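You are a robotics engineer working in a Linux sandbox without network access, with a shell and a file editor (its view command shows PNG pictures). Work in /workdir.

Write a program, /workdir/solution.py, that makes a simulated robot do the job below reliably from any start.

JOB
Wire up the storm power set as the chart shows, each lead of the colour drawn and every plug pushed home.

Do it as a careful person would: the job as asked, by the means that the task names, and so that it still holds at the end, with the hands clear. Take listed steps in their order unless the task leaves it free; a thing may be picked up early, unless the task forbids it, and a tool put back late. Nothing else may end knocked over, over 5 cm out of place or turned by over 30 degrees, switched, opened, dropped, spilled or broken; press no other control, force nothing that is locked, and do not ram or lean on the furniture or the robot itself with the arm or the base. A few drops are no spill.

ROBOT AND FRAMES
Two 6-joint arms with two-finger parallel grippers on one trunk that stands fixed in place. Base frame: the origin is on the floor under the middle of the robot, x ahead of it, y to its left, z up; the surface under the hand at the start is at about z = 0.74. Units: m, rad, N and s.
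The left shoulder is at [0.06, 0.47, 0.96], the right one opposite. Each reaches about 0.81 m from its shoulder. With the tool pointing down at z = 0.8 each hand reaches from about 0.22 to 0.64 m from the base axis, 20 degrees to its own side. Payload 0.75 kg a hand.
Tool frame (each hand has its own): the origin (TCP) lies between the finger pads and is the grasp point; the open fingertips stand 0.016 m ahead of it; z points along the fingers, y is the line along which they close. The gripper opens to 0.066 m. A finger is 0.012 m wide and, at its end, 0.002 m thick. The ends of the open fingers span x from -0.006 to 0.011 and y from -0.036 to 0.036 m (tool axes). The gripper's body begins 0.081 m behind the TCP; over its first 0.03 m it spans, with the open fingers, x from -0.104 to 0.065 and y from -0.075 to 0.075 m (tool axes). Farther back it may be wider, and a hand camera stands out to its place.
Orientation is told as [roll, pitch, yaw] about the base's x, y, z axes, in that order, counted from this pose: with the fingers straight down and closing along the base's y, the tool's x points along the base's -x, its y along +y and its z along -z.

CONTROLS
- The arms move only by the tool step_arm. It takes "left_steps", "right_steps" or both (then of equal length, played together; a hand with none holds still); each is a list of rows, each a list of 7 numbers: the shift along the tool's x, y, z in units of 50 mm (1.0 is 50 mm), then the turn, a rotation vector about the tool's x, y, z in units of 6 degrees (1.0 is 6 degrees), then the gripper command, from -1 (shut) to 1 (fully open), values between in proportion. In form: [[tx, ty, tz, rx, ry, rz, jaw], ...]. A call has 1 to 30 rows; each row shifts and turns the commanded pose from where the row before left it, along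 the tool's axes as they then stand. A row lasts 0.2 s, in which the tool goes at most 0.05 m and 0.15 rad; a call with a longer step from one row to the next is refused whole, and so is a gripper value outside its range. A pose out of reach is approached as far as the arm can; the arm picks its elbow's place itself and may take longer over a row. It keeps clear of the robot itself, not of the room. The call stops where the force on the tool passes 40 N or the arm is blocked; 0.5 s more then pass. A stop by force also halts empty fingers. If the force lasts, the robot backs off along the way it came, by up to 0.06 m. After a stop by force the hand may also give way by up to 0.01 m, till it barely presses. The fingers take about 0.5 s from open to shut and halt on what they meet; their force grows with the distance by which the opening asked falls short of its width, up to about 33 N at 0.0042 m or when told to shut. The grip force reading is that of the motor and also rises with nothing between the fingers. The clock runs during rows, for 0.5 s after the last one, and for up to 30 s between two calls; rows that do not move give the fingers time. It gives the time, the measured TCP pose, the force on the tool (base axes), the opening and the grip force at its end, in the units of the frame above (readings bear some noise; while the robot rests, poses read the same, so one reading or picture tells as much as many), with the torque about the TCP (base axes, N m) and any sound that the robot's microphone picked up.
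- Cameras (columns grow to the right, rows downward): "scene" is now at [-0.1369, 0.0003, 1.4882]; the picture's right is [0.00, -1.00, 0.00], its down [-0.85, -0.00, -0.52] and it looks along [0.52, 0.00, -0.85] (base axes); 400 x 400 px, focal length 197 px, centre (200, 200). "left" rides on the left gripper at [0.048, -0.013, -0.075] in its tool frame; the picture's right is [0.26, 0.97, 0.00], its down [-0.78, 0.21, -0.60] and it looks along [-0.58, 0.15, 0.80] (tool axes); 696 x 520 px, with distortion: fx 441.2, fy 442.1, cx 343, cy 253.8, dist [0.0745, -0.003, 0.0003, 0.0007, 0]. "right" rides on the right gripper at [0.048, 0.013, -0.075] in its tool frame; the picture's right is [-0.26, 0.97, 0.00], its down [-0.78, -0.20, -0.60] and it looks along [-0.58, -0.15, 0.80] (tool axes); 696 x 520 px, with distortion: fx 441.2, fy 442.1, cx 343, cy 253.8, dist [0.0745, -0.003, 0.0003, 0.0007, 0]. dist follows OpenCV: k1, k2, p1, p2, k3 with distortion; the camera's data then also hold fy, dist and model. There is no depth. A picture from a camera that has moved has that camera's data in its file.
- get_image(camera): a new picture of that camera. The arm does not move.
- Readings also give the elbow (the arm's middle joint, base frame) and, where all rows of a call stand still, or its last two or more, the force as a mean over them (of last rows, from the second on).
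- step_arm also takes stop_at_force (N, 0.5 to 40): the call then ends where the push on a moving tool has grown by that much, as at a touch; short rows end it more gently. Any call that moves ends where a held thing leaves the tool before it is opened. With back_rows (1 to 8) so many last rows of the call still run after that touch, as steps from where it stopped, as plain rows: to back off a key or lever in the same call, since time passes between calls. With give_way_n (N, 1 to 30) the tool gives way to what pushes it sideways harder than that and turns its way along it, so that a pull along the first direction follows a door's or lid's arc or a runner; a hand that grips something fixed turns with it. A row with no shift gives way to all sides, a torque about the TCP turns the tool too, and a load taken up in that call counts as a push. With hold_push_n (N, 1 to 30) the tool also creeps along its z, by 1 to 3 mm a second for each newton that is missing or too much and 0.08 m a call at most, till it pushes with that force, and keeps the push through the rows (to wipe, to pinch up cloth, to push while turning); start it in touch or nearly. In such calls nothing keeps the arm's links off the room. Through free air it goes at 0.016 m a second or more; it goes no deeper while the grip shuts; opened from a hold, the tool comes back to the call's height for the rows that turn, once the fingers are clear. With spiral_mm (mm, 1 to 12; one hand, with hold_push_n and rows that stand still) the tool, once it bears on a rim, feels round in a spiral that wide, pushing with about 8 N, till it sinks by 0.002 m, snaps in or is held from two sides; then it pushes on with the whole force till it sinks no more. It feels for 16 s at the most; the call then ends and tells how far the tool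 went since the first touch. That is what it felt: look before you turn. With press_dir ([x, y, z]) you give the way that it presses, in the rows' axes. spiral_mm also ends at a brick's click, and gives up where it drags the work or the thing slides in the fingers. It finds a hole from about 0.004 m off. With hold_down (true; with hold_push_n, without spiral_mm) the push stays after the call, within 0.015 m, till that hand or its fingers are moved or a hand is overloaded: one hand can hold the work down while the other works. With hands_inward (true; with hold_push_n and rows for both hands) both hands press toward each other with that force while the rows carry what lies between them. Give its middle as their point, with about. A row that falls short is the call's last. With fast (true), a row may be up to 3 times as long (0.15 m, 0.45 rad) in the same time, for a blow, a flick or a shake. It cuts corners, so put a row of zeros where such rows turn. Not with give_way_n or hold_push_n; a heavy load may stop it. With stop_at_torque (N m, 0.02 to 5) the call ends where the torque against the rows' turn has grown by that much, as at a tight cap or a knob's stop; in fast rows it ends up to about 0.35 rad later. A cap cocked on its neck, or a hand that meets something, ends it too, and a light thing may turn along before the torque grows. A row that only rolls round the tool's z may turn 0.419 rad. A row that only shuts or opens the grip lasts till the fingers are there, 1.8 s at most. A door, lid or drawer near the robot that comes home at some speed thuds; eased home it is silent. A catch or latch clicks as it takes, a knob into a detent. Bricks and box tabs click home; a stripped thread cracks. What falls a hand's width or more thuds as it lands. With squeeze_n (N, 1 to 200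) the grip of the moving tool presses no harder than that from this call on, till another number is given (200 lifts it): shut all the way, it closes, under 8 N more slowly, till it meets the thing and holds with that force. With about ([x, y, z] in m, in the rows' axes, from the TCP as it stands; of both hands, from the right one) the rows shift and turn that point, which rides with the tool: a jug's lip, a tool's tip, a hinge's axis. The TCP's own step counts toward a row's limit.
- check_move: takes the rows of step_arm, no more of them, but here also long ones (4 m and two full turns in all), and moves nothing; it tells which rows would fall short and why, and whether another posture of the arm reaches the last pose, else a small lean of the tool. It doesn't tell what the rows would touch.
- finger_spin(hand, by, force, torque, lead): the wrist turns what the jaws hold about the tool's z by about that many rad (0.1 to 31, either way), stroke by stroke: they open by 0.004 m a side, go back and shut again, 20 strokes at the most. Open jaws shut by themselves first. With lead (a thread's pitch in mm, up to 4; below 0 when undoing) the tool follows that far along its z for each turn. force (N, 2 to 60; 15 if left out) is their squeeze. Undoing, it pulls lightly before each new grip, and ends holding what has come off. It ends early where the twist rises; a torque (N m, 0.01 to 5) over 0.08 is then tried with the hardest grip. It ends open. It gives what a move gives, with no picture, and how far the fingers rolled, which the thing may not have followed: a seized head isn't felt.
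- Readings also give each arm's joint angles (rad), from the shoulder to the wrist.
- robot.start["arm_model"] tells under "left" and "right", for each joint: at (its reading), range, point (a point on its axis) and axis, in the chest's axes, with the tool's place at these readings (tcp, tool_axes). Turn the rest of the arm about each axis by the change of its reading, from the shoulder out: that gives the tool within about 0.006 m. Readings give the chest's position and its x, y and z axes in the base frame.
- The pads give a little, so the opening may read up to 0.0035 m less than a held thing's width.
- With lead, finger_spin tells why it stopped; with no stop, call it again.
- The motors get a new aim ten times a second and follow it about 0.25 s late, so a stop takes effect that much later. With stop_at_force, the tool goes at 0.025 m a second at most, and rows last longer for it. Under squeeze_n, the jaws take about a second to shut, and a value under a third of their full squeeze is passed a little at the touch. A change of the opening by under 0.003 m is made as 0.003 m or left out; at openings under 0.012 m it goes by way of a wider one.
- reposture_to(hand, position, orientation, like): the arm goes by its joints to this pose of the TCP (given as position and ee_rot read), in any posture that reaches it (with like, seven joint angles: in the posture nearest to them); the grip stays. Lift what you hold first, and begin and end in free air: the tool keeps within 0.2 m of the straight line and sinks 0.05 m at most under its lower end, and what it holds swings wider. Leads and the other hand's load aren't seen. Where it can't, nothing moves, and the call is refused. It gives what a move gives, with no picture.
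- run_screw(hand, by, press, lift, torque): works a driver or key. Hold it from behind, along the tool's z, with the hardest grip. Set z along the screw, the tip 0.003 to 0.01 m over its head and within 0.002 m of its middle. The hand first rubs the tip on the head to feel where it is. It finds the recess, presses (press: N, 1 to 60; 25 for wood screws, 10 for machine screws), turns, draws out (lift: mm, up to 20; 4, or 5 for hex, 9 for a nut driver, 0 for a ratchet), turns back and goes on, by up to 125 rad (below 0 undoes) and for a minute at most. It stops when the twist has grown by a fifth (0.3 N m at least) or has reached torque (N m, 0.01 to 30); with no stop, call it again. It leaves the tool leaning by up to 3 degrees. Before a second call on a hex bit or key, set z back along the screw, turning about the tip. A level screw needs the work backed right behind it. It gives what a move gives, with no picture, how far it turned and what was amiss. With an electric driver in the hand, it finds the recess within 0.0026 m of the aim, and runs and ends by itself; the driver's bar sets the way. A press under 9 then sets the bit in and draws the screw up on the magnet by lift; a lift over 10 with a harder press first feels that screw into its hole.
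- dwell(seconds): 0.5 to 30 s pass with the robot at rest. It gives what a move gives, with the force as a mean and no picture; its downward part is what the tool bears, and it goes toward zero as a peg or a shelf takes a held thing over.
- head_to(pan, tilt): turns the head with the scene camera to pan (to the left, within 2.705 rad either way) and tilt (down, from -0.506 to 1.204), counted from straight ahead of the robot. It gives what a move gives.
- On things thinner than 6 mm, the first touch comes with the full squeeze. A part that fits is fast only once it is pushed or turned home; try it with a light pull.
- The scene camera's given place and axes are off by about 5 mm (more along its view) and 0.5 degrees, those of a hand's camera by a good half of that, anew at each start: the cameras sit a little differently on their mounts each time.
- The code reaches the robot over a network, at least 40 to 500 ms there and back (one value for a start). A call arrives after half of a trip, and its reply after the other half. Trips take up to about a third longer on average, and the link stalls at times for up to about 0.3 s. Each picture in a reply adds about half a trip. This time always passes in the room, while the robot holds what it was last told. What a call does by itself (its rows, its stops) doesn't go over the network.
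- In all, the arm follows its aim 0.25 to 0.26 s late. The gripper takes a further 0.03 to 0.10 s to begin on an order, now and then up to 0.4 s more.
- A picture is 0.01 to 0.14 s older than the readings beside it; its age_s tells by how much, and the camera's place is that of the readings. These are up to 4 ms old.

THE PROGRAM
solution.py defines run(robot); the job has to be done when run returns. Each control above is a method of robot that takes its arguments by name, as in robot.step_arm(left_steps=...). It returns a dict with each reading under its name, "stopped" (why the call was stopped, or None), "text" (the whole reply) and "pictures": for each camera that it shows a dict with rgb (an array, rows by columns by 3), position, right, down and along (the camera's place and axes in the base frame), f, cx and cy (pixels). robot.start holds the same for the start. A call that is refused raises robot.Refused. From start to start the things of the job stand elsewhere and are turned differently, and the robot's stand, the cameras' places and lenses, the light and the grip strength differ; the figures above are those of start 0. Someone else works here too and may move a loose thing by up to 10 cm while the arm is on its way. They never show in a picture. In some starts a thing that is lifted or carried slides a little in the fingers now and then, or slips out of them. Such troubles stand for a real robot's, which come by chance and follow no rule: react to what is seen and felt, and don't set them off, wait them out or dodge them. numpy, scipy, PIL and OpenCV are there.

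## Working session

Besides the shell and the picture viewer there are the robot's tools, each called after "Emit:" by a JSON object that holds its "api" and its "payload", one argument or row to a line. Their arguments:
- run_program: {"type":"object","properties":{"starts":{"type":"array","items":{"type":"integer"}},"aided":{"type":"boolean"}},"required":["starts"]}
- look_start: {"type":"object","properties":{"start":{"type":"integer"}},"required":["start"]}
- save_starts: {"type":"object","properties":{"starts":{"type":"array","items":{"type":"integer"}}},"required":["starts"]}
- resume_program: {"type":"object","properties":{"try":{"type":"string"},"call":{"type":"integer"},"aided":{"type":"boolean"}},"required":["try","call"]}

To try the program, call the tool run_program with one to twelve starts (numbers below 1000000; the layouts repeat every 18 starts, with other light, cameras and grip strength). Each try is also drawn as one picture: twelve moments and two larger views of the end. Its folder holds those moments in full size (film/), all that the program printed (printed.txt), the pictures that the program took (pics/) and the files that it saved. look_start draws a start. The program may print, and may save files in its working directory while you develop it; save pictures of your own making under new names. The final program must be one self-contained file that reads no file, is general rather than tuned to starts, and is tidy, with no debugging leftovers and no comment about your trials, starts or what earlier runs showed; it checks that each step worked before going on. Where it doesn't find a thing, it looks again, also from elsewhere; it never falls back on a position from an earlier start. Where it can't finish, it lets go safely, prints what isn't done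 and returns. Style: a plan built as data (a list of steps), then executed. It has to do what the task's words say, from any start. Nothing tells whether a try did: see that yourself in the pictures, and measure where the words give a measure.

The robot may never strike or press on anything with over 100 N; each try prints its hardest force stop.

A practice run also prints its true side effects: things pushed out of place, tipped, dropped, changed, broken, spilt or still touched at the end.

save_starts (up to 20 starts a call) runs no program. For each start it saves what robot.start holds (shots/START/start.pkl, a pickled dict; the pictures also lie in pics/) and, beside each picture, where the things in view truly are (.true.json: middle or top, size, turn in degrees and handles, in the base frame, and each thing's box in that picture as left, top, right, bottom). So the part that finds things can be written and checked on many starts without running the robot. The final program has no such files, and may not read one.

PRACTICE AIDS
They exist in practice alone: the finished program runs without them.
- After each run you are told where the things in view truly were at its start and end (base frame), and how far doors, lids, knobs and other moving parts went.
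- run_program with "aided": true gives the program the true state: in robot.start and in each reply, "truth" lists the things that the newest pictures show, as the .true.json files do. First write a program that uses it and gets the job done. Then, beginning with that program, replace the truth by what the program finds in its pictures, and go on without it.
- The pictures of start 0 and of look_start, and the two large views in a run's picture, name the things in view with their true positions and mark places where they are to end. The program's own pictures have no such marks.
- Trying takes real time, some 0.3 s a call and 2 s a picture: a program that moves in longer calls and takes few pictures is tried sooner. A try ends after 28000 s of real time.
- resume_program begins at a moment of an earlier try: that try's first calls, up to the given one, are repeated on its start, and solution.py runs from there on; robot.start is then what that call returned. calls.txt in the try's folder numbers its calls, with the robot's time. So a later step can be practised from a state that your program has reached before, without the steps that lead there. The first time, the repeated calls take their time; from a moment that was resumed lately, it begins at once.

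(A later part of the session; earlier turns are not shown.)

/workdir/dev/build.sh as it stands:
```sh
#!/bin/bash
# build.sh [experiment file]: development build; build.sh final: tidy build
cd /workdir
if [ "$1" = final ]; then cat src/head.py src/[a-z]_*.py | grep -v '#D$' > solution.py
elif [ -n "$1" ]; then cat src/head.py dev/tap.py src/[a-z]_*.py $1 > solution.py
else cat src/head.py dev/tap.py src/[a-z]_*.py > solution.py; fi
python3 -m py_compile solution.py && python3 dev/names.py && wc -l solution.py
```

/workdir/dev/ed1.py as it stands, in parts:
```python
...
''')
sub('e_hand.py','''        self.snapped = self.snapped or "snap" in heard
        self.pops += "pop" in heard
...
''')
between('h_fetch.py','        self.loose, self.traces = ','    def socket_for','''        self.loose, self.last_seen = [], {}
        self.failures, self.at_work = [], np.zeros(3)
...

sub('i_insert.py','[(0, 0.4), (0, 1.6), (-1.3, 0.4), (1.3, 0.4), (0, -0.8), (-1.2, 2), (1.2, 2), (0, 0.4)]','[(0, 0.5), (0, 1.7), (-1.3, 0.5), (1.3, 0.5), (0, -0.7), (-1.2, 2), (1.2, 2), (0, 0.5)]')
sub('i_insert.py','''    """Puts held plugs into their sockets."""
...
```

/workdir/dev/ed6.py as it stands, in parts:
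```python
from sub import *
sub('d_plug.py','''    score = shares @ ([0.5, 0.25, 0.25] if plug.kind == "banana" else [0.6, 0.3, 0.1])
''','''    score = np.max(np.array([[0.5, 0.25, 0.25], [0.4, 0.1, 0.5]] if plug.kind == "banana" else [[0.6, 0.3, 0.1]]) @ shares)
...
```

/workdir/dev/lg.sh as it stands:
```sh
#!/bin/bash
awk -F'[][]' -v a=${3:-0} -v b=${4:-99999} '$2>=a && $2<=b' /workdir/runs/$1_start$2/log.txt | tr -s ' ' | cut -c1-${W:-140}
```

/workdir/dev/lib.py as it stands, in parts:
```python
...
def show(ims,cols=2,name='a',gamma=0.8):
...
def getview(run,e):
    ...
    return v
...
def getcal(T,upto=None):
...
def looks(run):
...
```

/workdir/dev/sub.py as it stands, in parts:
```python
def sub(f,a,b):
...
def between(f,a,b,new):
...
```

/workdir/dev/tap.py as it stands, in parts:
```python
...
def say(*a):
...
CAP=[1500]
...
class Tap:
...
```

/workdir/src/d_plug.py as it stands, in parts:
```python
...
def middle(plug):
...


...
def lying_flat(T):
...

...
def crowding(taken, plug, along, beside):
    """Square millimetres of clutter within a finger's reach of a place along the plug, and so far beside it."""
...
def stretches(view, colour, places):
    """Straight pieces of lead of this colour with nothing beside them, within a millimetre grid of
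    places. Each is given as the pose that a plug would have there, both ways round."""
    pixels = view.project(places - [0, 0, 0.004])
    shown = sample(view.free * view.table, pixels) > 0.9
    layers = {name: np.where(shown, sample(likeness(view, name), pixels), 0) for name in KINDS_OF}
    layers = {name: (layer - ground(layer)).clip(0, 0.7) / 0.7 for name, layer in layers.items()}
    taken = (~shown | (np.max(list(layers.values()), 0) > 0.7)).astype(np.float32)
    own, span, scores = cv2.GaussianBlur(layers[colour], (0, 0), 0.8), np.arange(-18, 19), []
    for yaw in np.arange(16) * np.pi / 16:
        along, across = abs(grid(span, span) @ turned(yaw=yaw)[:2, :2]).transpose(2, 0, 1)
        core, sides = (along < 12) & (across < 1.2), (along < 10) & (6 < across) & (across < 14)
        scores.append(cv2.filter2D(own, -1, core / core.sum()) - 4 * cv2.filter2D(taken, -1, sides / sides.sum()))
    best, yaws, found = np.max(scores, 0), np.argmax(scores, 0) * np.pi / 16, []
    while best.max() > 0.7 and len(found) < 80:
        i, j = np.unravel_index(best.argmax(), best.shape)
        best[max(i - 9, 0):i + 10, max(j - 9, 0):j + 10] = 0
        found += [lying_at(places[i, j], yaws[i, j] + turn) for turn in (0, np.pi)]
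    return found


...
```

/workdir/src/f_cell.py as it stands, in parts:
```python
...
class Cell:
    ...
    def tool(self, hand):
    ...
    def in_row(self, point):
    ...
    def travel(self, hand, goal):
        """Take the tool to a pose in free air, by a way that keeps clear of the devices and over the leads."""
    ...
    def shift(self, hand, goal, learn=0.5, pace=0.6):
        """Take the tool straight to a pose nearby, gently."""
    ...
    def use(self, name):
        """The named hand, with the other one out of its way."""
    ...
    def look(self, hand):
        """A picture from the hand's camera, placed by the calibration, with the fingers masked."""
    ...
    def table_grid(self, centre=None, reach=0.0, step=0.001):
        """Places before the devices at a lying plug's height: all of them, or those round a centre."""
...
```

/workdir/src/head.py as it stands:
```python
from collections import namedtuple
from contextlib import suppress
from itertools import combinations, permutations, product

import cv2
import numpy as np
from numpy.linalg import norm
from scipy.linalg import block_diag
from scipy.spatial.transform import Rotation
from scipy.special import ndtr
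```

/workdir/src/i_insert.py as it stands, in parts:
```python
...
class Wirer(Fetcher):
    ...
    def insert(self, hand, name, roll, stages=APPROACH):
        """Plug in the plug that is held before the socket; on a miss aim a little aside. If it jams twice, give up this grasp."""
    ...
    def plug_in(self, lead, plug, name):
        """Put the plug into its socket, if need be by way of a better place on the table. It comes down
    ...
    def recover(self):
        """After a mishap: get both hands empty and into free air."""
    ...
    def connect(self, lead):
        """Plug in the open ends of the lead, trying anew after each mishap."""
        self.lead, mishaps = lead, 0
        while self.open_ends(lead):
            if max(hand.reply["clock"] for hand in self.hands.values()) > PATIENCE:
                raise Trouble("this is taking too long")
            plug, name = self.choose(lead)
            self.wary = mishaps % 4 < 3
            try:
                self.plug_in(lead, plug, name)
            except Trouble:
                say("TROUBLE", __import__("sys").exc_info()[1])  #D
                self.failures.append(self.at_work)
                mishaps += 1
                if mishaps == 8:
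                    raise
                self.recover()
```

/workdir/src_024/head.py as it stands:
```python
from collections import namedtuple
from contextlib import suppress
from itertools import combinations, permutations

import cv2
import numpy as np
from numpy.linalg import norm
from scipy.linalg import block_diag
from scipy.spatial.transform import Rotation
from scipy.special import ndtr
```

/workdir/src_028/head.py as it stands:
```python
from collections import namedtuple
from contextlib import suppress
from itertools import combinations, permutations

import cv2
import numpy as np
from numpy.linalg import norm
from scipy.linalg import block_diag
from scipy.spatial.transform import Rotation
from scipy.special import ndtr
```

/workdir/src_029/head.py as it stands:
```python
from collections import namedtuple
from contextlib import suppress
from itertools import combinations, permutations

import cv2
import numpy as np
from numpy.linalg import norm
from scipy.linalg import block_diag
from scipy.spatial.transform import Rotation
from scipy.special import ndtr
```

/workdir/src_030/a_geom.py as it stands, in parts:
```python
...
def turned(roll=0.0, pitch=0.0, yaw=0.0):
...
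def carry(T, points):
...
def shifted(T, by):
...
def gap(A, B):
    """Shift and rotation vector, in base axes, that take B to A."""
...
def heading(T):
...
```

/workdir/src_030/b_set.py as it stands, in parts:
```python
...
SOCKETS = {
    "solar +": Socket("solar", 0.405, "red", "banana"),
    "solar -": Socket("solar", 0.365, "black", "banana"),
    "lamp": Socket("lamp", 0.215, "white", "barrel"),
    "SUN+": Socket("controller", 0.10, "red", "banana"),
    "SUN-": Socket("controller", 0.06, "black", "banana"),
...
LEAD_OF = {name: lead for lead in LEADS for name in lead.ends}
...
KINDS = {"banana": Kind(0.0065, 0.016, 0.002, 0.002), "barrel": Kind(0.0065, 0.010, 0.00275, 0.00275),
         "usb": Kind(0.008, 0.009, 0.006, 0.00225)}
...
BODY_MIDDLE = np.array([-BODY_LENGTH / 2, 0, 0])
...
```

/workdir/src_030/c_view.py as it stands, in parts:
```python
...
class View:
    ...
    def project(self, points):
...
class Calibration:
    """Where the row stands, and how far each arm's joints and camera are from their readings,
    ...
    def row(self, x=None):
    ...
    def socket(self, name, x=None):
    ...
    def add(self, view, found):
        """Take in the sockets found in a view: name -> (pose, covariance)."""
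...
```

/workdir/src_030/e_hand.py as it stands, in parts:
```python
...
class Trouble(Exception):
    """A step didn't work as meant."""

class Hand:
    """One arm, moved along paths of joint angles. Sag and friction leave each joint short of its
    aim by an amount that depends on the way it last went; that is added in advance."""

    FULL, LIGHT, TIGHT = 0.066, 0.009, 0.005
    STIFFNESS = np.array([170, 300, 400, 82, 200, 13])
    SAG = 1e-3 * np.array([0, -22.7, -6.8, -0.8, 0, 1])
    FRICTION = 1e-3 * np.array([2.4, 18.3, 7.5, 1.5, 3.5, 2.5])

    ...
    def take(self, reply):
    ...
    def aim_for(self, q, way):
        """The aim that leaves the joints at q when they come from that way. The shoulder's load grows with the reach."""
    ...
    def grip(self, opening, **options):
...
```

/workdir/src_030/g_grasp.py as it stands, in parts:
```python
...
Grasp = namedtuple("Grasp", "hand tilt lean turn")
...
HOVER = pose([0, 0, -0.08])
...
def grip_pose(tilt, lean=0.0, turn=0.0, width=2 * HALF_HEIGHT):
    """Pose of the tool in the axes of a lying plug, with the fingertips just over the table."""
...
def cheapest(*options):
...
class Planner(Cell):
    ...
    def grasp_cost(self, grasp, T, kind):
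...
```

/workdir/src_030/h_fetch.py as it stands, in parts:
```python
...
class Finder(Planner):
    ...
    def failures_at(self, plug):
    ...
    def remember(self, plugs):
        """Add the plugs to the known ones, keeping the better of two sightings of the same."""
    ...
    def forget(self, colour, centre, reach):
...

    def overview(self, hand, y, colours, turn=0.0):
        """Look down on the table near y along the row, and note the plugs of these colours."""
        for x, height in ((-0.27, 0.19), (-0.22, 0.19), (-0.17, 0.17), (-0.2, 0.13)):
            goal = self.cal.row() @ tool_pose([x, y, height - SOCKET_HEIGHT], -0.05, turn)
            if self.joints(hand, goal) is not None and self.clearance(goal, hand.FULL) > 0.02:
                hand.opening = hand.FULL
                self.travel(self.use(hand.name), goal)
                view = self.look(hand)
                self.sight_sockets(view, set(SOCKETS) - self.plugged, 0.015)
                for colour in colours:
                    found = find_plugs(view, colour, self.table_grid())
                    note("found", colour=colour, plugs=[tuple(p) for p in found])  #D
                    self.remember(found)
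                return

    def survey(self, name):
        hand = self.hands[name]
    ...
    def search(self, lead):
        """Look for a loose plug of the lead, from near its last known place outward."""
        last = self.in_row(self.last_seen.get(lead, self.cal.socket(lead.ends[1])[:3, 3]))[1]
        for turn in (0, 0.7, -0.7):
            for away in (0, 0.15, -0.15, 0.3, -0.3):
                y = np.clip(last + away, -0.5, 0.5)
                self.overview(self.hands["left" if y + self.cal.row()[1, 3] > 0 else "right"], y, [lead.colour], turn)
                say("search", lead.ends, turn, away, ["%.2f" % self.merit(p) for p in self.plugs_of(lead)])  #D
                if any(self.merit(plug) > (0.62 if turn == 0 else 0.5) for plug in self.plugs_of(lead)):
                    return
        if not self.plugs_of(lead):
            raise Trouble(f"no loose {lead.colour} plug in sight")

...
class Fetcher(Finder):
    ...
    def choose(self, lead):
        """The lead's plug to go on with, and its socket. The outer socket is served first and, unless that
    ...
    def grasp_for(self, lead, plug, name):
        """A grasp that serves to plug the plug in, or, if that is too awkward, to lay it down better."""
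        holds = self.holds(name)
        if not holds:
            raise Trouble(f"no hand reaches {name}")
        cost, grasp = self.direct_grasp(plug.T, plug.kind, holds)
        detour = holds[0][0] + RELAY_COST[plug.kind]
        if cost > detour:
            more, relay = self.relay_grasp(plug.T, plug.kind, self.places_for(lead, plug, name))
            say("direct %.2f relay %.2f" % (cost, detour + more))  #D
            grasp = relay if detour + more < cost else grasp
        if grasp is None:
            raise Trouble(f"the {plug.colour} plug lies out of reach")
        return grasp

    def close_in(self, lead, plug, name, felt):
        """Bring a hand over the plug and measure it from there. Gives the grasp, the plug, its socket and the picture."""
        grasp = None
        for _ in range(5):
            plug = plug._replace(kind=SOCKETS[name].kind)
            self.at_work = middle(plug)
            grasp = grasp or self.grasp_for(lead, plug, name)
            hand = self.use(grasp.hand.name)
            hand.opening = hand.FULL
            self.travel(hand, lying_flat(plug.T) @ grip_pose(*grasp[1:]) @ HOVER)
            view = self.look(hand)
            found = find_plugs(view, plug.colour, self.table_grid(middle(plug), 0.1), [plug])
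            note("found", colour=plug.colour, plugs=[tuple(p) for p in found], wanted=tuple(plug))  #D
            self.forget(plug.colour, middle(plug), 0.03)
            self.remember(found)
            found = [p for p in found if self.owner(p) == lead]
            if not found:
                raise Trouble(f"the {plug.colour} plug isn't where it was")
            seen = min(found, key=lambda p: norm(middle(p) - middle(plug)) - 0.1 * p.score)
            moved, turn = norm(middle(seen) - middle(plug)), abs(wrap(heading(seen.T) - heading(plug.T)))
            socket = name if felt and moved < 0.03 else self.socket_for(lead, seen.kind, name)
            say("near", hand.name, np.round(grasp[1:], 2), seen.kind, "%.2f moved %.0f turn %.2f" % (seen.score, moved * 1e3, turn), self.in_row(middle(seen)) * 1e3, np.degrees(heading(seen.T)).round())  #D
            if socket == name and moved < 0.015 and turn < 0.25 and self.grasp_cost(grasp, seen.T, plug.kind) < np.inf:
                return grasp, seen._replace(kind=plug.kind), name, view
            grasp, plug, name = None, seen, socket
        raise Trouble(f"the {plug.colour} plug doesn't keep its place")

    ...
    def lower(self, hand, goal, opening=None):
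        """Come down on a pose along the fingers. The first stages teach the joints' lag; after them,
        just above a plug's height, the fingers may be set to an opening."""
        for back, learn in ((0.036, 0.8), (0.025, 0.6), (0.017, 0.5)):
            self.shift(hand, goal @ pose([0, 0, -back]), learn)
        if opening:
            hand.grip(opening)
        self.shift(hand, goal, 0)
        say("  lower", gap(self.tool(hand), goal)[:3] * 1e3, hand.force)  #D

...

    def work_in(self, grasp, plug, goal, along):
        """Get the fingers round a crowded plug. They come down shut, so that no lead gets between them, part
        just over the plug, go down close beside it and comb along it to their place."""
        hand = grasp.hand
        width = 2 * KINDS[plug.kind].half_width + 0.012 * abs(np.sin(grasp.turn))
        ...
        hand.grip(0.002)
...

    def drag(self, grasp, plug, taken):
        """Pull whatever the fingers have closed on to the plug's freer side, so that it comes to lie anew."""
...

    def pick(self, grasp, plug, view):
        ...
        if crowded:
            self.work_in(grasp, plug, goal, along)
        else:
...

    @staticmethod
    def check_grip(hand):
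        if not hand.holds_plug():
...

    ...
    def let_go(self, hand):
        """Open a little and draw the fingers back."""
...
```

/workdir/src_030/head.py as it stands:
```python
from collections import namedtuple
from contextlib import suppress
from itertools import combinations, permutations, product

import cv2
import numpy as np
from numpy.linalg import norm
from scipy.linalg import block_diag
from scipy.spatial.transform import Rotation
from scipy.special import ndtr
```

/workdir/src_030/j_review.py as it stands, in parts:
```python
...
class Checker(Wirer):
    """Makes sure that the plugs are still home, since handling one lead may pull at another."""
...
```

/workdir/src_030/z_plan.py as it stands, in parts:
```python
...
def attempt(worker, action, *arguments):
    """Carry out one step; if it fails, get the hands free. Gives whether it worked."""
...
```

View /workdir/v/a.png

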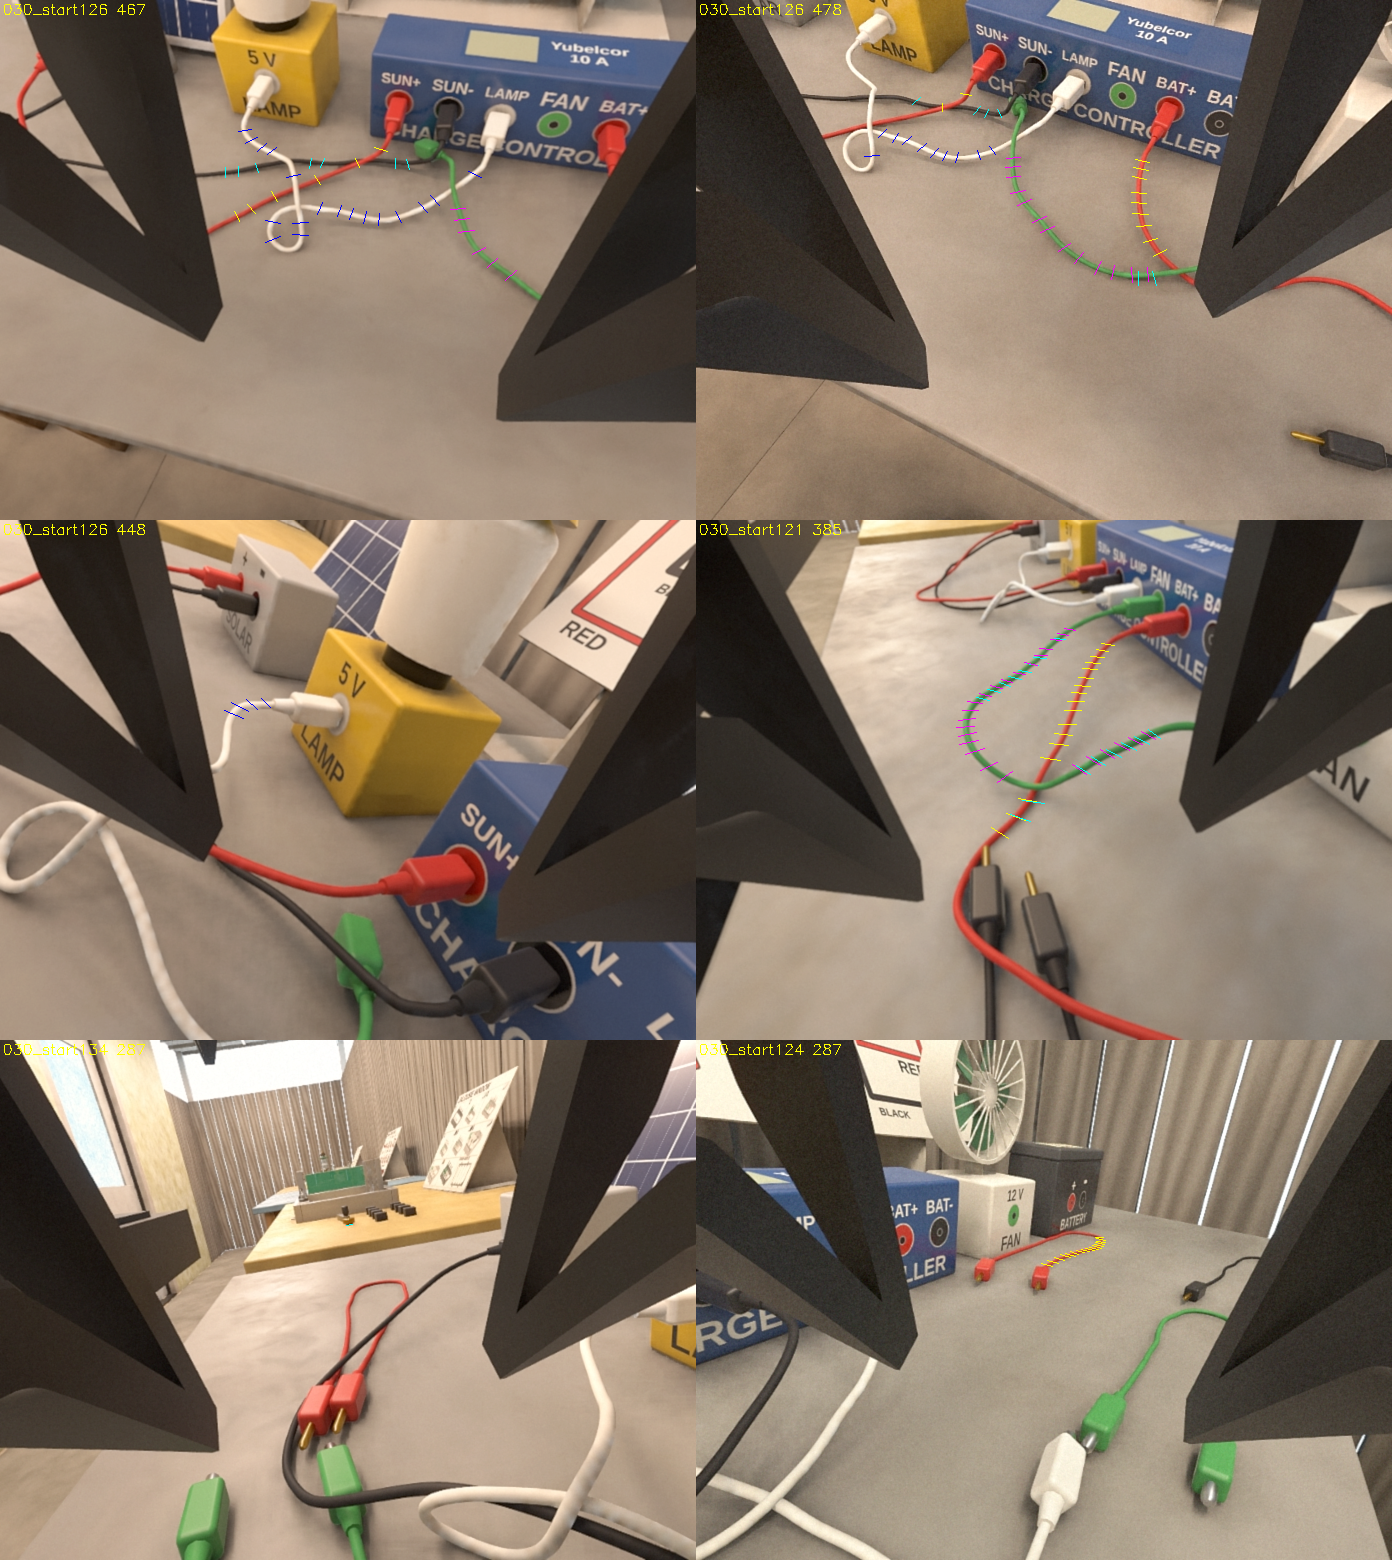

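```bash
cd /workdir; python3 - <<'E'
import sys; sys.path.insert(0,'dev')
from sub import *
sub('d_plug.py','''    own, span, scores = cv2.GaussianBlur(layers[colour], (0, 0), 0.8), np.arange(-18, 19), []
''','''    own = layers[colour] - (colour == "black") * np.maximum(layers["red"], layers["green"])
    own, span, scores = cv2.GaussianBlur(own, (0, 0), 0.8), np.arange(-18, 19), []
''')
sub('e_hand.py','''class Hand:''','''class Stuck(Trouble):
    """A plug can't be taken where it lies."""


class Hand:''')
sub('h_fetch.py','''    def overview(self, hand, y, colours, turn=0.0):
        """Look down on the table near y along the row, and note the plugs of these colours."""
''','''    def nearer_hand(self, y):
        return self.hands["left" if y + self.cal.row()[1, 3] > 0 else "right"]

    def overview(self, hand, y, colours, turn=0.0):
        """Look down on the table near y along the row, and note the plugs of these colours. Gives the picture."""
''')
sub('h_fetch.py','''                    self.remember(found)
                return
''','''                    self.remember(found)
                return view
        return None
''')
between('h_fetch.py','''        last = self.in_row(self.last_seen.get(''','''                say("search"''','''        self.at_work = self.last_seen.get(lead, self.cal.socket(lead.ends[1])[:3, 3])
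        for turn in (0, 0.7, -0.7):
            for away in (0, 0.15, -0.15, 0.3, -0.3):
                y = np.clip(self.in_row(self.at_work)[1] + away, -0.5, 0.5)
                self.overview(self.nearer_hand(y), y, [lead.colour], turn)
''')
sub('h_fetch.py','''raise Trouble(f"no loose {lead.colour} plug in sight")''','''raise Stuck(f"no loose {lead.colour} plug in sight")''')
sub('h_fetch.py','''raise Trouble(f"the {plug.colour} plug lies out of reach")''','''raise Stuck(f"the {plug.colour} plug lies out of reach")''')
sub('h_fetch.py','''    def close_in(self, lead, plug, name, felt):''','''    def hemmed_in(self, plug):
        """Whether the plug lies under others that are plugged in, or has withstood two tries where it lies."""
        (x, y, _), failures = self.in_row(middle(plug)), self.failures_at(plug)
        under = x > -0.055 and any(abs(y - SOCKETS[name].y) < 0.04 for name in self.plugged)
        return failures % 4 == 2 or under and failures == 0

    def close_in(self, lead, plug, name, felt):''')
sub('h_fetch.py','''            self.at_work = middle(plug)
            grasp = grasp or''','''            self.at_work = self.last_seen[lead] = middle(plug)
            if self.hemmed_in(plug):
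                raise Stuck(f"the {plug.colour} plug is hemmed in")
            grasp = grasp or''')
sub('h_fetch.py','''        self.shift(hand, goal, 0)
        say("  lower"''','''        self.shift(hand, goal, 0, pace=0.13)
        say("  lower"''')
between('h_fetch.py','''    def work_in(self''','''    def drag(self''','''    def work_in(self, grasp, plug, goal, taken, along):
        """Get the fingers round a crowded plug. They come down shut, so that no lead gets between them, part
        just over the plug, go down beside it with as much room as the leads leave and comb along it to their place."""
        hand = grasp.hand
        width = 2 * KINDS[plug.kind].half_width + 0.012 * abs(np.sin(grasp.turn)) + 0.008 * abs(np.sin(grasp.lean))
        start = shifted(goal, along * lying_flat(plug.T)[:3, 0])
        room = min((0.005, 0.0085, 0.012), key=lambda room: crowding(taken, plug, along, room / 2 + 0.003) - 2500 * room)
        say("  room", room)  #D
        hand.grip(0.002)
        self.lower(hand, start, width + room)
        on_top = self.tool(hand)[2, 3] > start[2, 3] + 0.006 + 0.005 * abs(grasp.lean)
        if on_top or along and room == 0.005:
            hand.grip(width + room + (0.009 if on_top else 0.0035))
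        for T in [start] * int(on_top) + [goal] * bool(along):
            self.shift(hand, T, 0, pace=0.3)

''')
sub('h_fetch.py','''self.work_in(grasp, plug, goal, along)''','''self.work_in(grasp, plug, goal, taken, along)''')
sub('h_fetch.py','''    @staticmethod
    def check_grip(hand):''','''    def best_pull(self, lead, point, pieces):
        """The grasp, the piece of lead and the pull that best draw a plug from the point into the open,
        without straining the lead's other end."""
        options, best = [], (np.inf, None)
        for T, yaw in product(pieces, np.arange(12) * np.pi / 6):
            place, way = carry(T, BODY_MIDDLE), turned(yaw=yaw)[:, 0]
            end, apart = place + 0.09 * way, norm(place - point)
            own_side = min(self.in_row([place, end])[:, 1] * lead.side) >= 0
            if own_side and self.span(lead, end) < self.span(lead, place) + 0.02:
                cost = 20 * abs(apart - 0.07) + 12 * abs(self.in_row(end + (point - place) / 2)[0] + 0.15)
                options.append((cost + 1 - way @ (place - point) / apart, T, end - place))
        for cost, T, pull in sorted(options, key=lambda option: option[0])[:400]:
            for grasp in (Grasp(hand, 0.1, 0, 0) for hand in self.hands.values() if cost < best[0]):
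                more = sum(self.grasp_cost(grasp, shifted(T, by), "banana") for by in (0, pull))
                best = cheapest(best, (cost + more, (grasp, T, pull)))
        if best[1] is None:
            raise Trouble(f"no free piece of the {lead.colour} lead in sight")
        return best[1]

    def tug(self, lead, point):
        """Draw a plug that is stuck near the point into the open by its lead, held lightly so that it slides if it snags."""
        ys = np.clip(self.in_row(point)[1] + np.array([0, 0.1, -0.1]), -0.5, 0.5)
        views = filter(None, [self.overview(self.nearer_hand(y), y, []) for y in ys])
        pieces = [T for view in views for T in stretches(view, lead.colour, self.table_grid(point, 0.17))]
        grasp, T, pull = self.best_pull(lead, point, pieces)
        say("tug", grasp.hand.name, self.in_row(point) * 1e3, self.in_row(carry(T, BODY_MIDDLE)) * 1e3, np.degrees(heading(T)).round(), pull * 1e3)  #D
        hand = self.use(grasp.hand.name)
        self.travel(hand, T @ grip_pose(*grasp[1:]) @ HOVER)
        pieces = stretches(self.look(hand), lead.colour, self.table_grid(carry(T, BODY_MIDDLE), 0.05))
        pieces = [piece for piece in pieces if self.grasp_cost(grasp, piece, "banana") < np.inf]
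        T = min(pieces, key=lambda piece: norm(gap(piece, T) * [1, 1, 1, 0, 0, 0.03]), default=T)
        goal = T @ grip_pose(*grasp[1:])
        hand.grip(0.018)
        self.lower(hand, shifted(goal, [0, 0, -0.001]))
        hand.grip(0.001, squeeze_n=7)
        say("  cord", len(pieces), self.in_row(carry(T, BODY_MIDDLE)) * 1e3, np.degrees(heading(T)).round(), "%.1f" % (hand.width * 1e3), hand.reply[hand.name + "_finger_force"])  #D
        if 0.0025 < hand.width < 0.0065:
            self.forget(lead.colour, point, 0.1)
            self.last_seen[lead] = point + pull
            for by in (0, pull):
                self.shift(hand, shifted(goal, by + np.array([0, 0, 0.008])), 0, pace=0.25)
            say("  tugged %.1f" % (hand.width * 1e3), hand.force)  #D
        self.let_go(hand)

    @staticmethod
    def check_grip(hand):''')
between('i_insert.py','''            plug, name = self.choose(lead)''',None,'''            self.wary = mishaps % 4 < 3
            try:
                self.plug_in(lead, *self.choose(lead))
            except Trouble as trouble:
                say("TROUBLE", trouble)  #D
                self.failures.append(self.at_work)
                mishaps += 1
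                if mishaps == 8:
                    raise
                self.recover()
                if isinstance(trouble, Stuck):
                    with suppress(Trouble):
                        self.tug(lead, self.at_work)
                    self.recover()


''')
E
cat dev/sm.py; ls dev/e*.py; cat dev/e$(ls dev | grep -oP '^e\K\d+(?=\.py)' | sort -n | tail -1).py
```

```text
# compact story of each start
import sys,glob,re
AB={"sit well":'UNSOUND','held back':'HELDBACK','too far':'SHIFTED',"isn't where":'gone','close on':'nogrip','slipped':'slip',"doesn't go":'NOGO','stopped':'STOP','no grasp':'NOGRASP','keep its':'restless','reach':'REACH','clear way':'NOWAY','no place':'NOPLACE','in sight':'UNSEEN'}
for f in sorted(glob.glob(f'/workdir/runs/{sys.argv[1]}_start*/log.txt')):
    st=f.split('start')[1].split('/')[0]; o=[]; pend=''
    if len(sys.argv)>2 and st not in sys.argv[2:]: continue
    for l in open(f):
        if not l.startswith('['): continue
        n=l[1:l.index(']')]; l=l[l.index(']')+2:].strip(); w=None
        if l.startswith('##### connect'): pend='\n  %s@%d'%(l.split("'")[3],float(l.split()[-1]))
        elif l.startswith('##### review'): pend='\n  REVIEW@%d'%float(l.split()[-1])
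        elif l.startswith('search'): w='s'
        elif l.startswith('lay down'): w='lay'
        elif l.startswith('in '): w='[%s]'%l[3:]
        elif l.startswith('MISSED'): w='miss'+n
        elif l.startswith('HEARD'): w=l[6:].upper()+n
        elif l.startswith('EMPTY'): w=l
        elif l.startswith('===== again'): w='again(%s)'%l[12:].split(' 0')[0]+n
        elif l.startswith('TROUBLE') or l.startswith('FAILED') and 'Traceback' not in l: w=next((v for k,v in AB.items() if k in l),l)+n
        elif l.startswith('END'): w='\n  '+l
        if w: o.append(pend+' '+w); pend=''
    print('==',st,re.sub(r'( s)+ ',lambda m:' s%d '%(len(m.group(0))//2),''.join(o)))
dev/e1.py
dev/e2.py
dev/e3.py
dev/e4.py
dev/e5.py
dev/e6.py
dev/e7.py
dev/e8.py
dev/e9.py
dev/ed1.py
dev/ed2.py
dev/ed3.py
dev/ed4.py
dev/ed5.py
dev/ed6.py
import os
_rng=np.random.default_rng(int(os.getcwd().split('start')[1]))
class Prober(Wirer):
    def insert(self,hand,name,roll):
        if hand.held.kind=='banana':
            self.travel(hand, shifted(self.tool_at(hand, self.cal.socket(name) @ pose(R=turned(roll)), -0.055), [0, 0, 0.04]))
            stages=APPROACH
            for k in range(9):
                aside=_rng.uniform(-0.002,0.002,2)+[0,0.0003]; strat=(k+len(self.plugged))%3
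                socket=self.line_up(hand,name,roll,aside,stages); stages=APPROACH[2:]
                if k%3==0: self.look(hand)
                force=[3,2,4][strat]; step=[0.0015,0.0015,0][strat]; stuck=0; S=socket; fix=np.zeros(2)
                depth=self.push(hand,socket,0.0005,0)
                for _ in range(12):
                    last,depth=depth,self.push(hand,S,depth+step,force)
                    if depth<last+0.0008:
                        stuck+=1
                        if strat or depth>0.0022: force+=3
                        else:
                            a=1.05*(stuck-2)+1.57; want=(stuck>1)*0.0015*np.array([np.cos(a),np.sin(a)]); now=self.tip_in(hand,socket)[1:]
                            fix=0.5*fix+0.6*(globals().get('_w',np.zeros(2))*(stuck>1)-now); globals()['_w']=want; S=socket@pose([0,*(want+fix.clip(-0.0015,0.0015))])
                    if depth>0.0055 or stuck==(3 if strat else 8) or force>10: break
                if depth<=0.0055: self.look(hand)
                note('probe',name=name,hand=hand.name,strat=strat,depth=depth,tilt=hand.grasp.tilt,roll=roll); say('probe',name,strat,aside*1e3,'%.1f'%(depth*1e3))
                self.shift(hand,self.tool_at(hand,socket,-0.028),0)
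        return Wirer.insert(self,hand,name,roll)
def run(robot):
    robot=Tap(robot); CAP[0]=720; w=Prober(robot); st=int(os.getcwd().split('start')[1])
    try:
        execute(w,SETTING_UP)
        order=[(1,2,4,5),(2,1,5,4),(4,5,1,2),(5,4,2,1)][st%4]
        execute(w,[("connect",LEADS[i]) for i in order])
    except TimeUp: pass
```

```bash
cd /workdir; for f in dev/ed*.py; do echo "## $f"; head -c 900 $f; done | head -80; grep -l resume dev/*.py; sed -n '434,440p;460,464p' runs/030_start126/calls.txt
```

```text
## dev/ed1.py
from sub import *
between('b_set.py','Lead = namedtuple','LEAD_SPAN','''# Of two leads of one colour, one belongs to the left side (1) and one to the right (-1).
Lead = namedtuple("Lead", "colour ends side")
LEADS = [Lead("red", ("SUN+", "solar +"), 1), Lead("black", ("SUN-", "solar -"), 1),
         Lead("white", ("LAMP", "lamp"), 0), Lead("green", ("FAN", "fan"), 0),
         Lead("red", ("BAT+", "battery +"), -1), Lead("black", ("BAT-", "battery -"), -1)]
LEAD_OF = {name: lead for lead in LEADS for name in lead.ends}
''')
sub('e_hand.py','''        self.snapped = self.snapped or "snap" in heard
        self.pops += "pop" in heard
''','''        if "snap" in heard or "pop" in heard:
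            self.snapped = heard.rfind("snap") > heard.rfind("pop")
        self.pops += heard.count("pop")
''')
between('h_fetch.py','        self.loose, self.traces = ','    def socket_for','''        sel## dev/ed2.py
from sub import *
between('z_plan.py','def execute(worker',None,'''def attempt(worker, action, *arguments):
    """Carry out one step; if it fails, get the hands free. Gives whether it worked."""
    say("#####", action, arguments, max(h.reply["clock"] for h in worker.hands.values()))  #D
    try:
        getattr(worker, action)(*arguments)
        return True
    except Exception as trouble:
        say("FAILED", trouble if isinstance(trouble, Trouble) else __import__("traceback").format_exc())  #D
        print(f"Step {action} failed: {trouble}")
        with suppress(Exception):
            worker.recover()
        return False


def run(robot):
    robot = Tap(robot)  #D
    worker = Checker(robot)
    if any(all(attempt(worker, *step) for step in SETTING_UP) for _ in range(2)):
        for step in wiring(worker.lead_order()):
            attempt(worker, *step)
    missing = [name fo## dev/ed3.py
from sub import *
sub('d_plug.py','''        if best.score > 0.8:
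            break
    return best
''','''        if best.score > 0.8:
            break
    return best._replace(score=best.score * (1 + 0.5 * min(right_way_round(view, best), 0)))
''')
sub('d_plug.py','''    for _ in range(6):
        i, j = np.unravel_index(best.argmax(), best.shape)
        if best[i, j] < 0.35:''','''    plugs += [settle(view, plug._replace(T=plug.T @ END_FOR_END), places[0, 0, 2]) for plug in plugs if 0 < plug.score < 0.75]
    ahead = places[1, 0] - places[0, 0]
    for _ in range(8):
        i, j = np.unravel_index(best.argmax(), best.shape)
        if best[i, j] < 0.25:''')
sub('d_plug.py','''if view.sees(middle(plug))]
    ahead = places[1, 0] - places[0, 0]
''','''if view.sees(middle(plug))]
''')
sub('d_plug.py','''LYING = [''','''END_FOR_END = pose(2 * BODY_MIDDLE, turned(yaw=np.pi))
LYING = [''## dev/ed4.py
from sub import *
between('d_plug.py','def find_plugs(','def distinct(','''def find_plugs(view, colour, places, expected=()):
    """The plugs of a colour that lie within a millimetre grid of places at the height of their axes.
    A blob that is no good plug is also tried as one of two that lie side by side."""
    (best, yaws), places = blobs(top_view(view, colour, places)), places[::2, ::2]
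    height, ahead = places[0, 0, 2], places[1, 0] - places[0, 0]
    plugs = [settle(view, plug, height) for plug in expected if view.sees(middle(plug))]
    plugs += [settle(view, plug._replace(T=plug.T @ END_FOR_END), height) for plug in plugs if 0 < plug.score < 0.75]
    for rank in range(8):
        i, j = np.unravel_index(best.argmax(), best.shape)
        if best[i, j] < 0.25:
            break
        asides = (0, 0.007, -0.007) if rank < 3 and best[i, j] > 0.4 else (0,)
        best[max(i ## dev/ed5.py
from sub import *
between('d_plug.py','def find_plugs(','def distinct(','''def rough_fits(view, colour, point):
    """Poses of a lying plug near the point whose outlines suit the picture: the best few that differ."""
    span, kind, options = np.arange(-0.009, 0.0091, 0.0015), KINDS_OF[colour][0], []
    places = point + grid(span, span, [0]).reshape(-1, 3)
    shifts, gauge = view.project(places) - view.project(point), 0.001 * view.f[0] / norm(point - view.T[:3, 3])
    for yaw in np.arange(40) * np.pi / 20:
434 752.7 s step_arm
435 754.1 s step_arm
436 755.5 s step_arm
437 757.3 s step_arm
438 761.4 s step_arm
439 765.2 s step_arm
440 765.2 s get_image
460 812.8 s step_arm
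461 815.0 s step_arm
462 819.5 s step_arm
463 823.5 s step_arm
464 823.5 s get_image
```

```bash
cd /workdir; cat > dev/e10.py <<'E'


import re as _re
FROM=('030_start126',462)
def run(robot):
    src,n=FROM; T=[]
    with open('/workdir/runs/%s/tap.pkl'%src,'rb') as f:
        while True:
            try: T.append(_pk.load(f))
            except Exception: break
    now=dict(robot.start); robot=Tap(robot); CAP[0]=now['clock']+260
    robot.start=dict(T[0]['reply']); w=Checker(robot)
    last={}
    for e in T:
        if e['tag']=='call' and e['n']<=n: last.update(e['reply'])
    last.update(now); last['heard']=None
    for h in w.hands.values():
        h.take(last); h.aim=h.aim_for(h.q,0); h.adrift=True
    w.cal=Calibration({k:h.chain for k,h in w.hands.items()},[e for e in T if e['tag']=='look'][-1]['row'])
    w.cal.x=[e for e in T if e['tag'] in('look','sockets') and e['n']<=n][-1]['x']; w.cal.add=lambda *a:None
    for l in open('/workdir/runs/%s/log.txt'%src):
        m=_re.match(r'\[(\d+)\]\s+in (.*)',l)
        if m and int(m[1])<=n: w.plugged.add(m[2].strip())
    w.last_seen[LEAD_OF['FAN']]=carry(w.cal.row(),[-0.036,0.096,-0.033])
    attempt(w,'recover')
    attempt(w,'connect',LEAD_OF['FAN'])
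E
dev/build.sh dev/e10.py
```

```text
1959 solution.py
```

Emit:
{"api": "resume_program", "payload": {
  "try": "030_start126",
  "call": 462,
  "aided": true
}}

```text
start 126: the program ran to its end; ended at 1080 s after 116 calls; force stops 0; side effects: none; picture: runs/031_start126/film.png
truly, at the start (base frame, m): red lead middle [0.294, 0.379, 0.742]; red plug middle [0.364, 0.258, 0.746], turned -160.0 degrees; red plug middle [0.319, 0.241, 0.746], turned -160.0 degrees; green lead middle [0.433, -0.106, 0.746]; green plug middle [0.434, 0.009, 0.746], turned -13.0 degrees; black lead middle [0.476, 0.289, 0.742]; black plug middle [0.473, 0.145, 0.746], turned 159.0 degrees; black plug middle [0.428, 0.163, 0.746], turned 159.0 degrees; red lead middle [0.52, -0.404, 0.742]; red plug middle [0.479, -0.284, 0.746], turned 30.0 degrees; red plug middle [0.521, -0.26, 0.746], turned 30.0 degrees; white lead middle [0.4, -0.034, 0.742]; white plug middle [0.463, -0.133, 0.746], turned -159.0 degrees; white plug middle [0.418, -0.15, 0.746], turned -159.0 degrees; black lead middle [0.352, -0.366, 0.742]; black plug middle [0.303, -0.234, 0.746], turned 11.0 degrees
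truly, at the end (base frame, m): red lead middle [0.435, 0.258, 0.757]; red plug middle [0.534, 0.405, 0.78], turned -90.0 degrees; red plug middle [0.533, 0.1, 0.78], turned -89.0 degrees; green lead middle [0.442, -0.076, 0.756]; green plug middle [0.518, 0.078, 0.751], turned -32.0 degrees; green plug middle [0.53, -0.215, 0.781], turned -91.0 degrees; black lead middle [0.471, 0.246, 0.758]; black plug middle [0.534, 0.365, 0.78], turned -90.0 degrees; red lead middle [0.45, -0.21, 0.76]; red plug middle [0.534, -0.06, 0.78], turned -90.0 degrees; white lead middle [0.461, 0.125, 0.763]; white plug middle [0.53, 0.215, 0.78], turned -90.0 degrees; white plug middle [0.529, 0.018, 0.779], turned -86.0 degrees; black lead middle [0.352, -0.366, 0.742]; black plug middle [0.303, -0.234, 0.746], turned 11.0 degrees
Step connect failed:
```

```bash
cd /workdir; dev/lg.sh 031 126
```

```text
[0] ##### recover () 819.5
[2] ##### connect (Lead(colour='green', ends=('FAN', 'fan'), side=0),) 821.2
[4] search ('FAN', 'fan') 0 0 []
[6] search ('FAN', 'fan') 0 0.15 []
[9] search ('FAN', 'fan') 0 -0.15 []
[12] search ('FAN', 'fan') 0 0.3 []
[15] search ('FAN', 'fan') 0 -0.3 []
[18] search ('FAN', 'fan') 0.7 0 []
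[20] search ('FAN', 'fan') 0.7 0.15 []
[23] search ('FAN', 'fan') 0.7 -0.15 ['0.61']
[23] choose [('0.61 4.0', 'barrel', array([-9., 75.]), 'FAN')]
[23] ===== FAN
[23] TROUBLE the green plug is hemmed in
[31] tug left [ -8.78 75.06 -33.14] [-72.78 39.06 -33.5 ] 23.0 [-77.94 -45. 0. ]
[39] lower [0.46 0.07 2.39] [-8.8 8.2 3.9]
[40] cord 3 [-78.78 42.06 -33.5 ] 23.0 0.0 30.2
[44] search ('FAN', 'fan') 0 0 ['0.58']
[46] search ('FAN', 'fan') 0 0.15 ['0.58']
[49] search ('FAN', 'fan') 0 -0.15 ['0.58']
[52] search ('FAN', 'fan') 0 0.3 ['0.58']
[55] search ('FAN', 'fan') 0 -0.3 ['0.58']
[58] search ('FAN', 'fan') 0.7 0 ['0.58']
[58] choose [('0.58 4.0', 'barrel', array([-28., 66.]), 'FAN')]
[58] ===== FAN
[58] TROUBLE the green plug is hemmed in
[65] tug left [-28.1 65.63 -34.48] [-91.1 29.63 -33.5 ] 34.0 [-77.94 -45. 0. ]
[73] lower [-0.04 -0.84 2.32] [-7.8 9.6 3.6]
[74] cord 6 [-90.1 37.63 -33.5 ] 34.0 0.0 26.8
[78] search ('FAN', 'fan') 0 0 ['0.54']
[80] search ('FAN', 'fan') 0 0.15 ['0.54']
[83] search ('FAN', 'fan') 0 -0.15 ['0.54']
[86] search ('FAN', 'fan') 0 0.3 ['0.54']
[89] search ('FAN', 'fan') 0 -0.3 ['0.54']
[92] search ('FAN', 'fan') 0.7 0 ['0.54']
[92] choose [('0.61 4.0', 'barrel', array([-9., 75.]), 'FAN')]
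[92] ===== FAN
[92] direct inf relay inf
[92] TROUBLE the green plug lies out of reach
[99] tug left [ -8.78 75.06 -33.14] [-68.78 42.06 -33.5 ] 23.0 [-77.94 -45. 0. ]
[107] lower [ 0.38 -0.93 2.84] [-8.5 8.6 2.9]
[108] cord 3 [-74.78 45.06 -33.5 ] 34.0 1.3 17.0
[112] search ('FAN', 'fan') 0 0 ['0.51']
[114] search ('FAN', 'fan') 0 0.15 ['0.51']
[116] FAILED Traceback (most recent call last):
 if s.clock>CAP[0]: raise TimeUp()
```

```bash
cd /workdir/dev; rm -f ../v/a.png; python3 - <<'E'
from lib import *
run='031_start126'; T,L=looks(run); print(sorted(L))
ims=[]
for n,P in ((34,(-78.78,42.06)),(68,(-90.1,37.63)),(102,(-74.78,45.06))):
    m=max(k for k in L if k<=n); v=getview(run,L[m]); cal=getcal(T,m); im=v.rgb.copy()
    for z in (-38,-30,-20):
        cv2.circle(im,tuple(map(int,v.project(carry(cal.row(),np.array([*P,z])*1e-3)))),3,(255,0,255),-1)
    ims.append(im[::-1,::-1])
v=getview(run,L[44]); ims.append(v.rgb[::-1,::-1])
show(ims,2)
for e in T:
    if e['tag']=='call' and (34<=e['n']<=42 or 102<=e['n']<=110):
        r=e['reply']; print(e['n'],e['m'],r.get('left_position'),r.get('left_grip_width'),r.get('left_finger_force'),r.get('left_contact_force'),{k:v for k,v in e['k'].items() if 'steps' not in k}, e['k'].get('left_steps',[[0]])[-1][-1])
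print([e['reply']['text'] for e in T if e['tag']=='call' and e['n'] in(40,108)])
E
```

```text
[4, 6, 9, 12, 15, 18, 20, 23, 26, 28, 31, 34, 44, 46, 49, 52, 55, 58, 60, 62, 65, 68, 78, 80, 83, 86, 89, 92, 94, 96, 99, 102, 112, 114]
34 get_image None None None None {'camera': 'left'} 0
35 step_arm [0.4615, 0.0283, 0.833] 0.0177 0.2 [3.2, -3.9, 1.3] {} -0.4545454545454546
36 step_arm [0.4573, 0.0355, 0.7885] 0.0177 0.0 [2.8, -1.8, 2.6] {} -0.4545454545454546
37 step_arm [0.4586, 0.0349, 0.7804] 0.0177 0.0 [-7.8, 8.9, 2.0] {} -0.4545454545454546
38 step_arm [0.4602, 0.0351, 0.7707] 0.0177 0.1 [-8.3, 9.4, 1.0] {} -0.4545454545454546
39 step_arm [0.4616, 0.0365, 0.7563] 0.0174 0.0 [-8.8, 8.2, 3.9] {} -0.4545454545454546
40 step_arm [0.4629, 0.0352, 0.7563] 0.0 30.2 [-5.1, 4.4, 4.2] {'squeeze_n': 7} -0.9696969696969697
41 step_arm [0.464, 0.0353, 0.7564] 0.025 0.1 [-4.7, 5.5, 3.7] {} -0.24242424242424243
42 step_arm [0.4568, 0.0324, 0.8358] 0.025 0.1 [-1.1, 0.8, -2.9] {} -0.24242424242424243
102 get_image None None None None {'camera': 'left'} 0
103 step_arm [0.4626, 0.0326, 0.8297] 0.0169 0.0 [-1.2, 2.0, 0.2] {} -0.4545454545454546
104 step_arm [0.4628, 0.0373, 0.7877] 0.0169 0.0 [2.4, -3.0, 2.2] {} -0.4545454545454546
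105 step_arm [0.4626, 0.0366, 0.7777] 0.0169 0.1 [-8.6, 9.1, 1.8] {} -0.4545454545454546
106 step_arm [0.4614, 0.0388, 0.7675] 0.0169 0.1 [3.2, -4.2, 1.2] {} -0.4545454545454546
107 step_arm [0.4657, 0.0382, 0.7566] 0.0169 0.1 [-8.5, 8.6, 2.9] {} -0.4545454545454546
108 step_arm [0.4668, 0.0373, 0.7564] 0.0013 17.0 [-7.9, 9.2, 1.2] {'squeeze_n': 7} -0.9696969696969697
109 step_arm [0.4665, 0.0378, 0.7564] 0.0252 0.1 [-9.0, 8.9, 2.5] {} -0.24242424242424243
110 step_arm [0.4598, 0.0339, 0.8378] 0.0252 0.1 [-0.6, 0.4, -4.2] {} -0.24242424242424243
["clock: 910.8\nleft_position: [0.4629, 0.0352, 0.7563]\nleft_ee_rot: [-0.045, -0.097, 0.393]\nleft_contact_force: [-5.1, 4.4, 4.2]\nleft_mean force: [-7.1, 6.53, 3.93]\nleft_wrist_torque: [0.02, 0.14, -0.01]\nleft_grip_width: 0.0\nleft_finger_force: 30.2\nleft_joint angles: [0.85, 1.082, 0.0, 0.806, -0.084, 1.182, 1.269]\nleft_elbow: [0.2529, 0.25, 1.0478]\nright_position: [0.2687, -0.538, 0.9899]\nright_ee_rot: [-0.063, 0.005, -0.127]\nright_contact_force: [2.2, 0.6, 0.2]\nright_mean force: [2.61, -0.21, 0.18]\nright_wrist_torque: [0.01, 0.04, -0.02]\nright_grip_width: 0.0658\nright_finger_force: 0.0\nright_joint angles: [-0.257, -0.438, 0.0, 2.236, -0.065, 1.342, -0.113]\nright_elbow: [-0.0109, -0.451, 1.257]\nleft joints allow a turn about the tool's z of: [4.189, -1.745]\nchest position: [-0.0, 0.0, 0.9601]\nchest axes: [[1.0, 0.0, 0.0001], [0.0, 1.0, 0.0], [-0.0001, 0.0, 1.0]]\nhead pan, tilt: [-0.002, 0.951]", "clock: 1062.8\nleft_position: [0.4668, 0.0373, 0.7564]\nleft_ee_rot: [-0.054, -0.089, 0.59]\nleft_contact_force: [-7.9, 9.2, 1.2]\nleft_mean force: [-5.1, 4.62, 2.64]\nleft_wrist_torque: [-0.12, -0.1, 0.01]\nleft_grip_width: 0.0013\nleft_finger_force: 17.0\nleft_joint angles: [0.843, 1.098, 0.0, 0.773, -0.086, 1.206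, 1.457]\nleft_elbow: [0.256, 0.25, 1.0441]\nright_position: [0.2675, -0.5377, 0.9915]\nright_ee_rot: [-0.064, 0.003, -0.131]\nright_contact_force: [2.2, -0.1, -0.9]\nright_mean force: [1.66, -0.43, 0.17]\nright_wrist_torque: [0.0, 0.04, -0.02]\nright_grip_width: 0.0658\nright_finger_force: 0.1\nright_joint angles: [-0.257, -0.445, 0.0, 2.236, -0.066, 1.347, -0.112]\nright_elbow: [-0.0132, -0.4509, 1.256]\nleft joints allow a turn about the tool's z of: [4.363, -1.571]\nchest position: [0.0001, 0.0, 0.9601]\nchest axes: [[1.0, 0.0, 0.0], [0.0, 1.0, 0.0], [0.0, 0.0, 1.0]]\nhead pan, tilt: [-0.002, 0.951]"]
```

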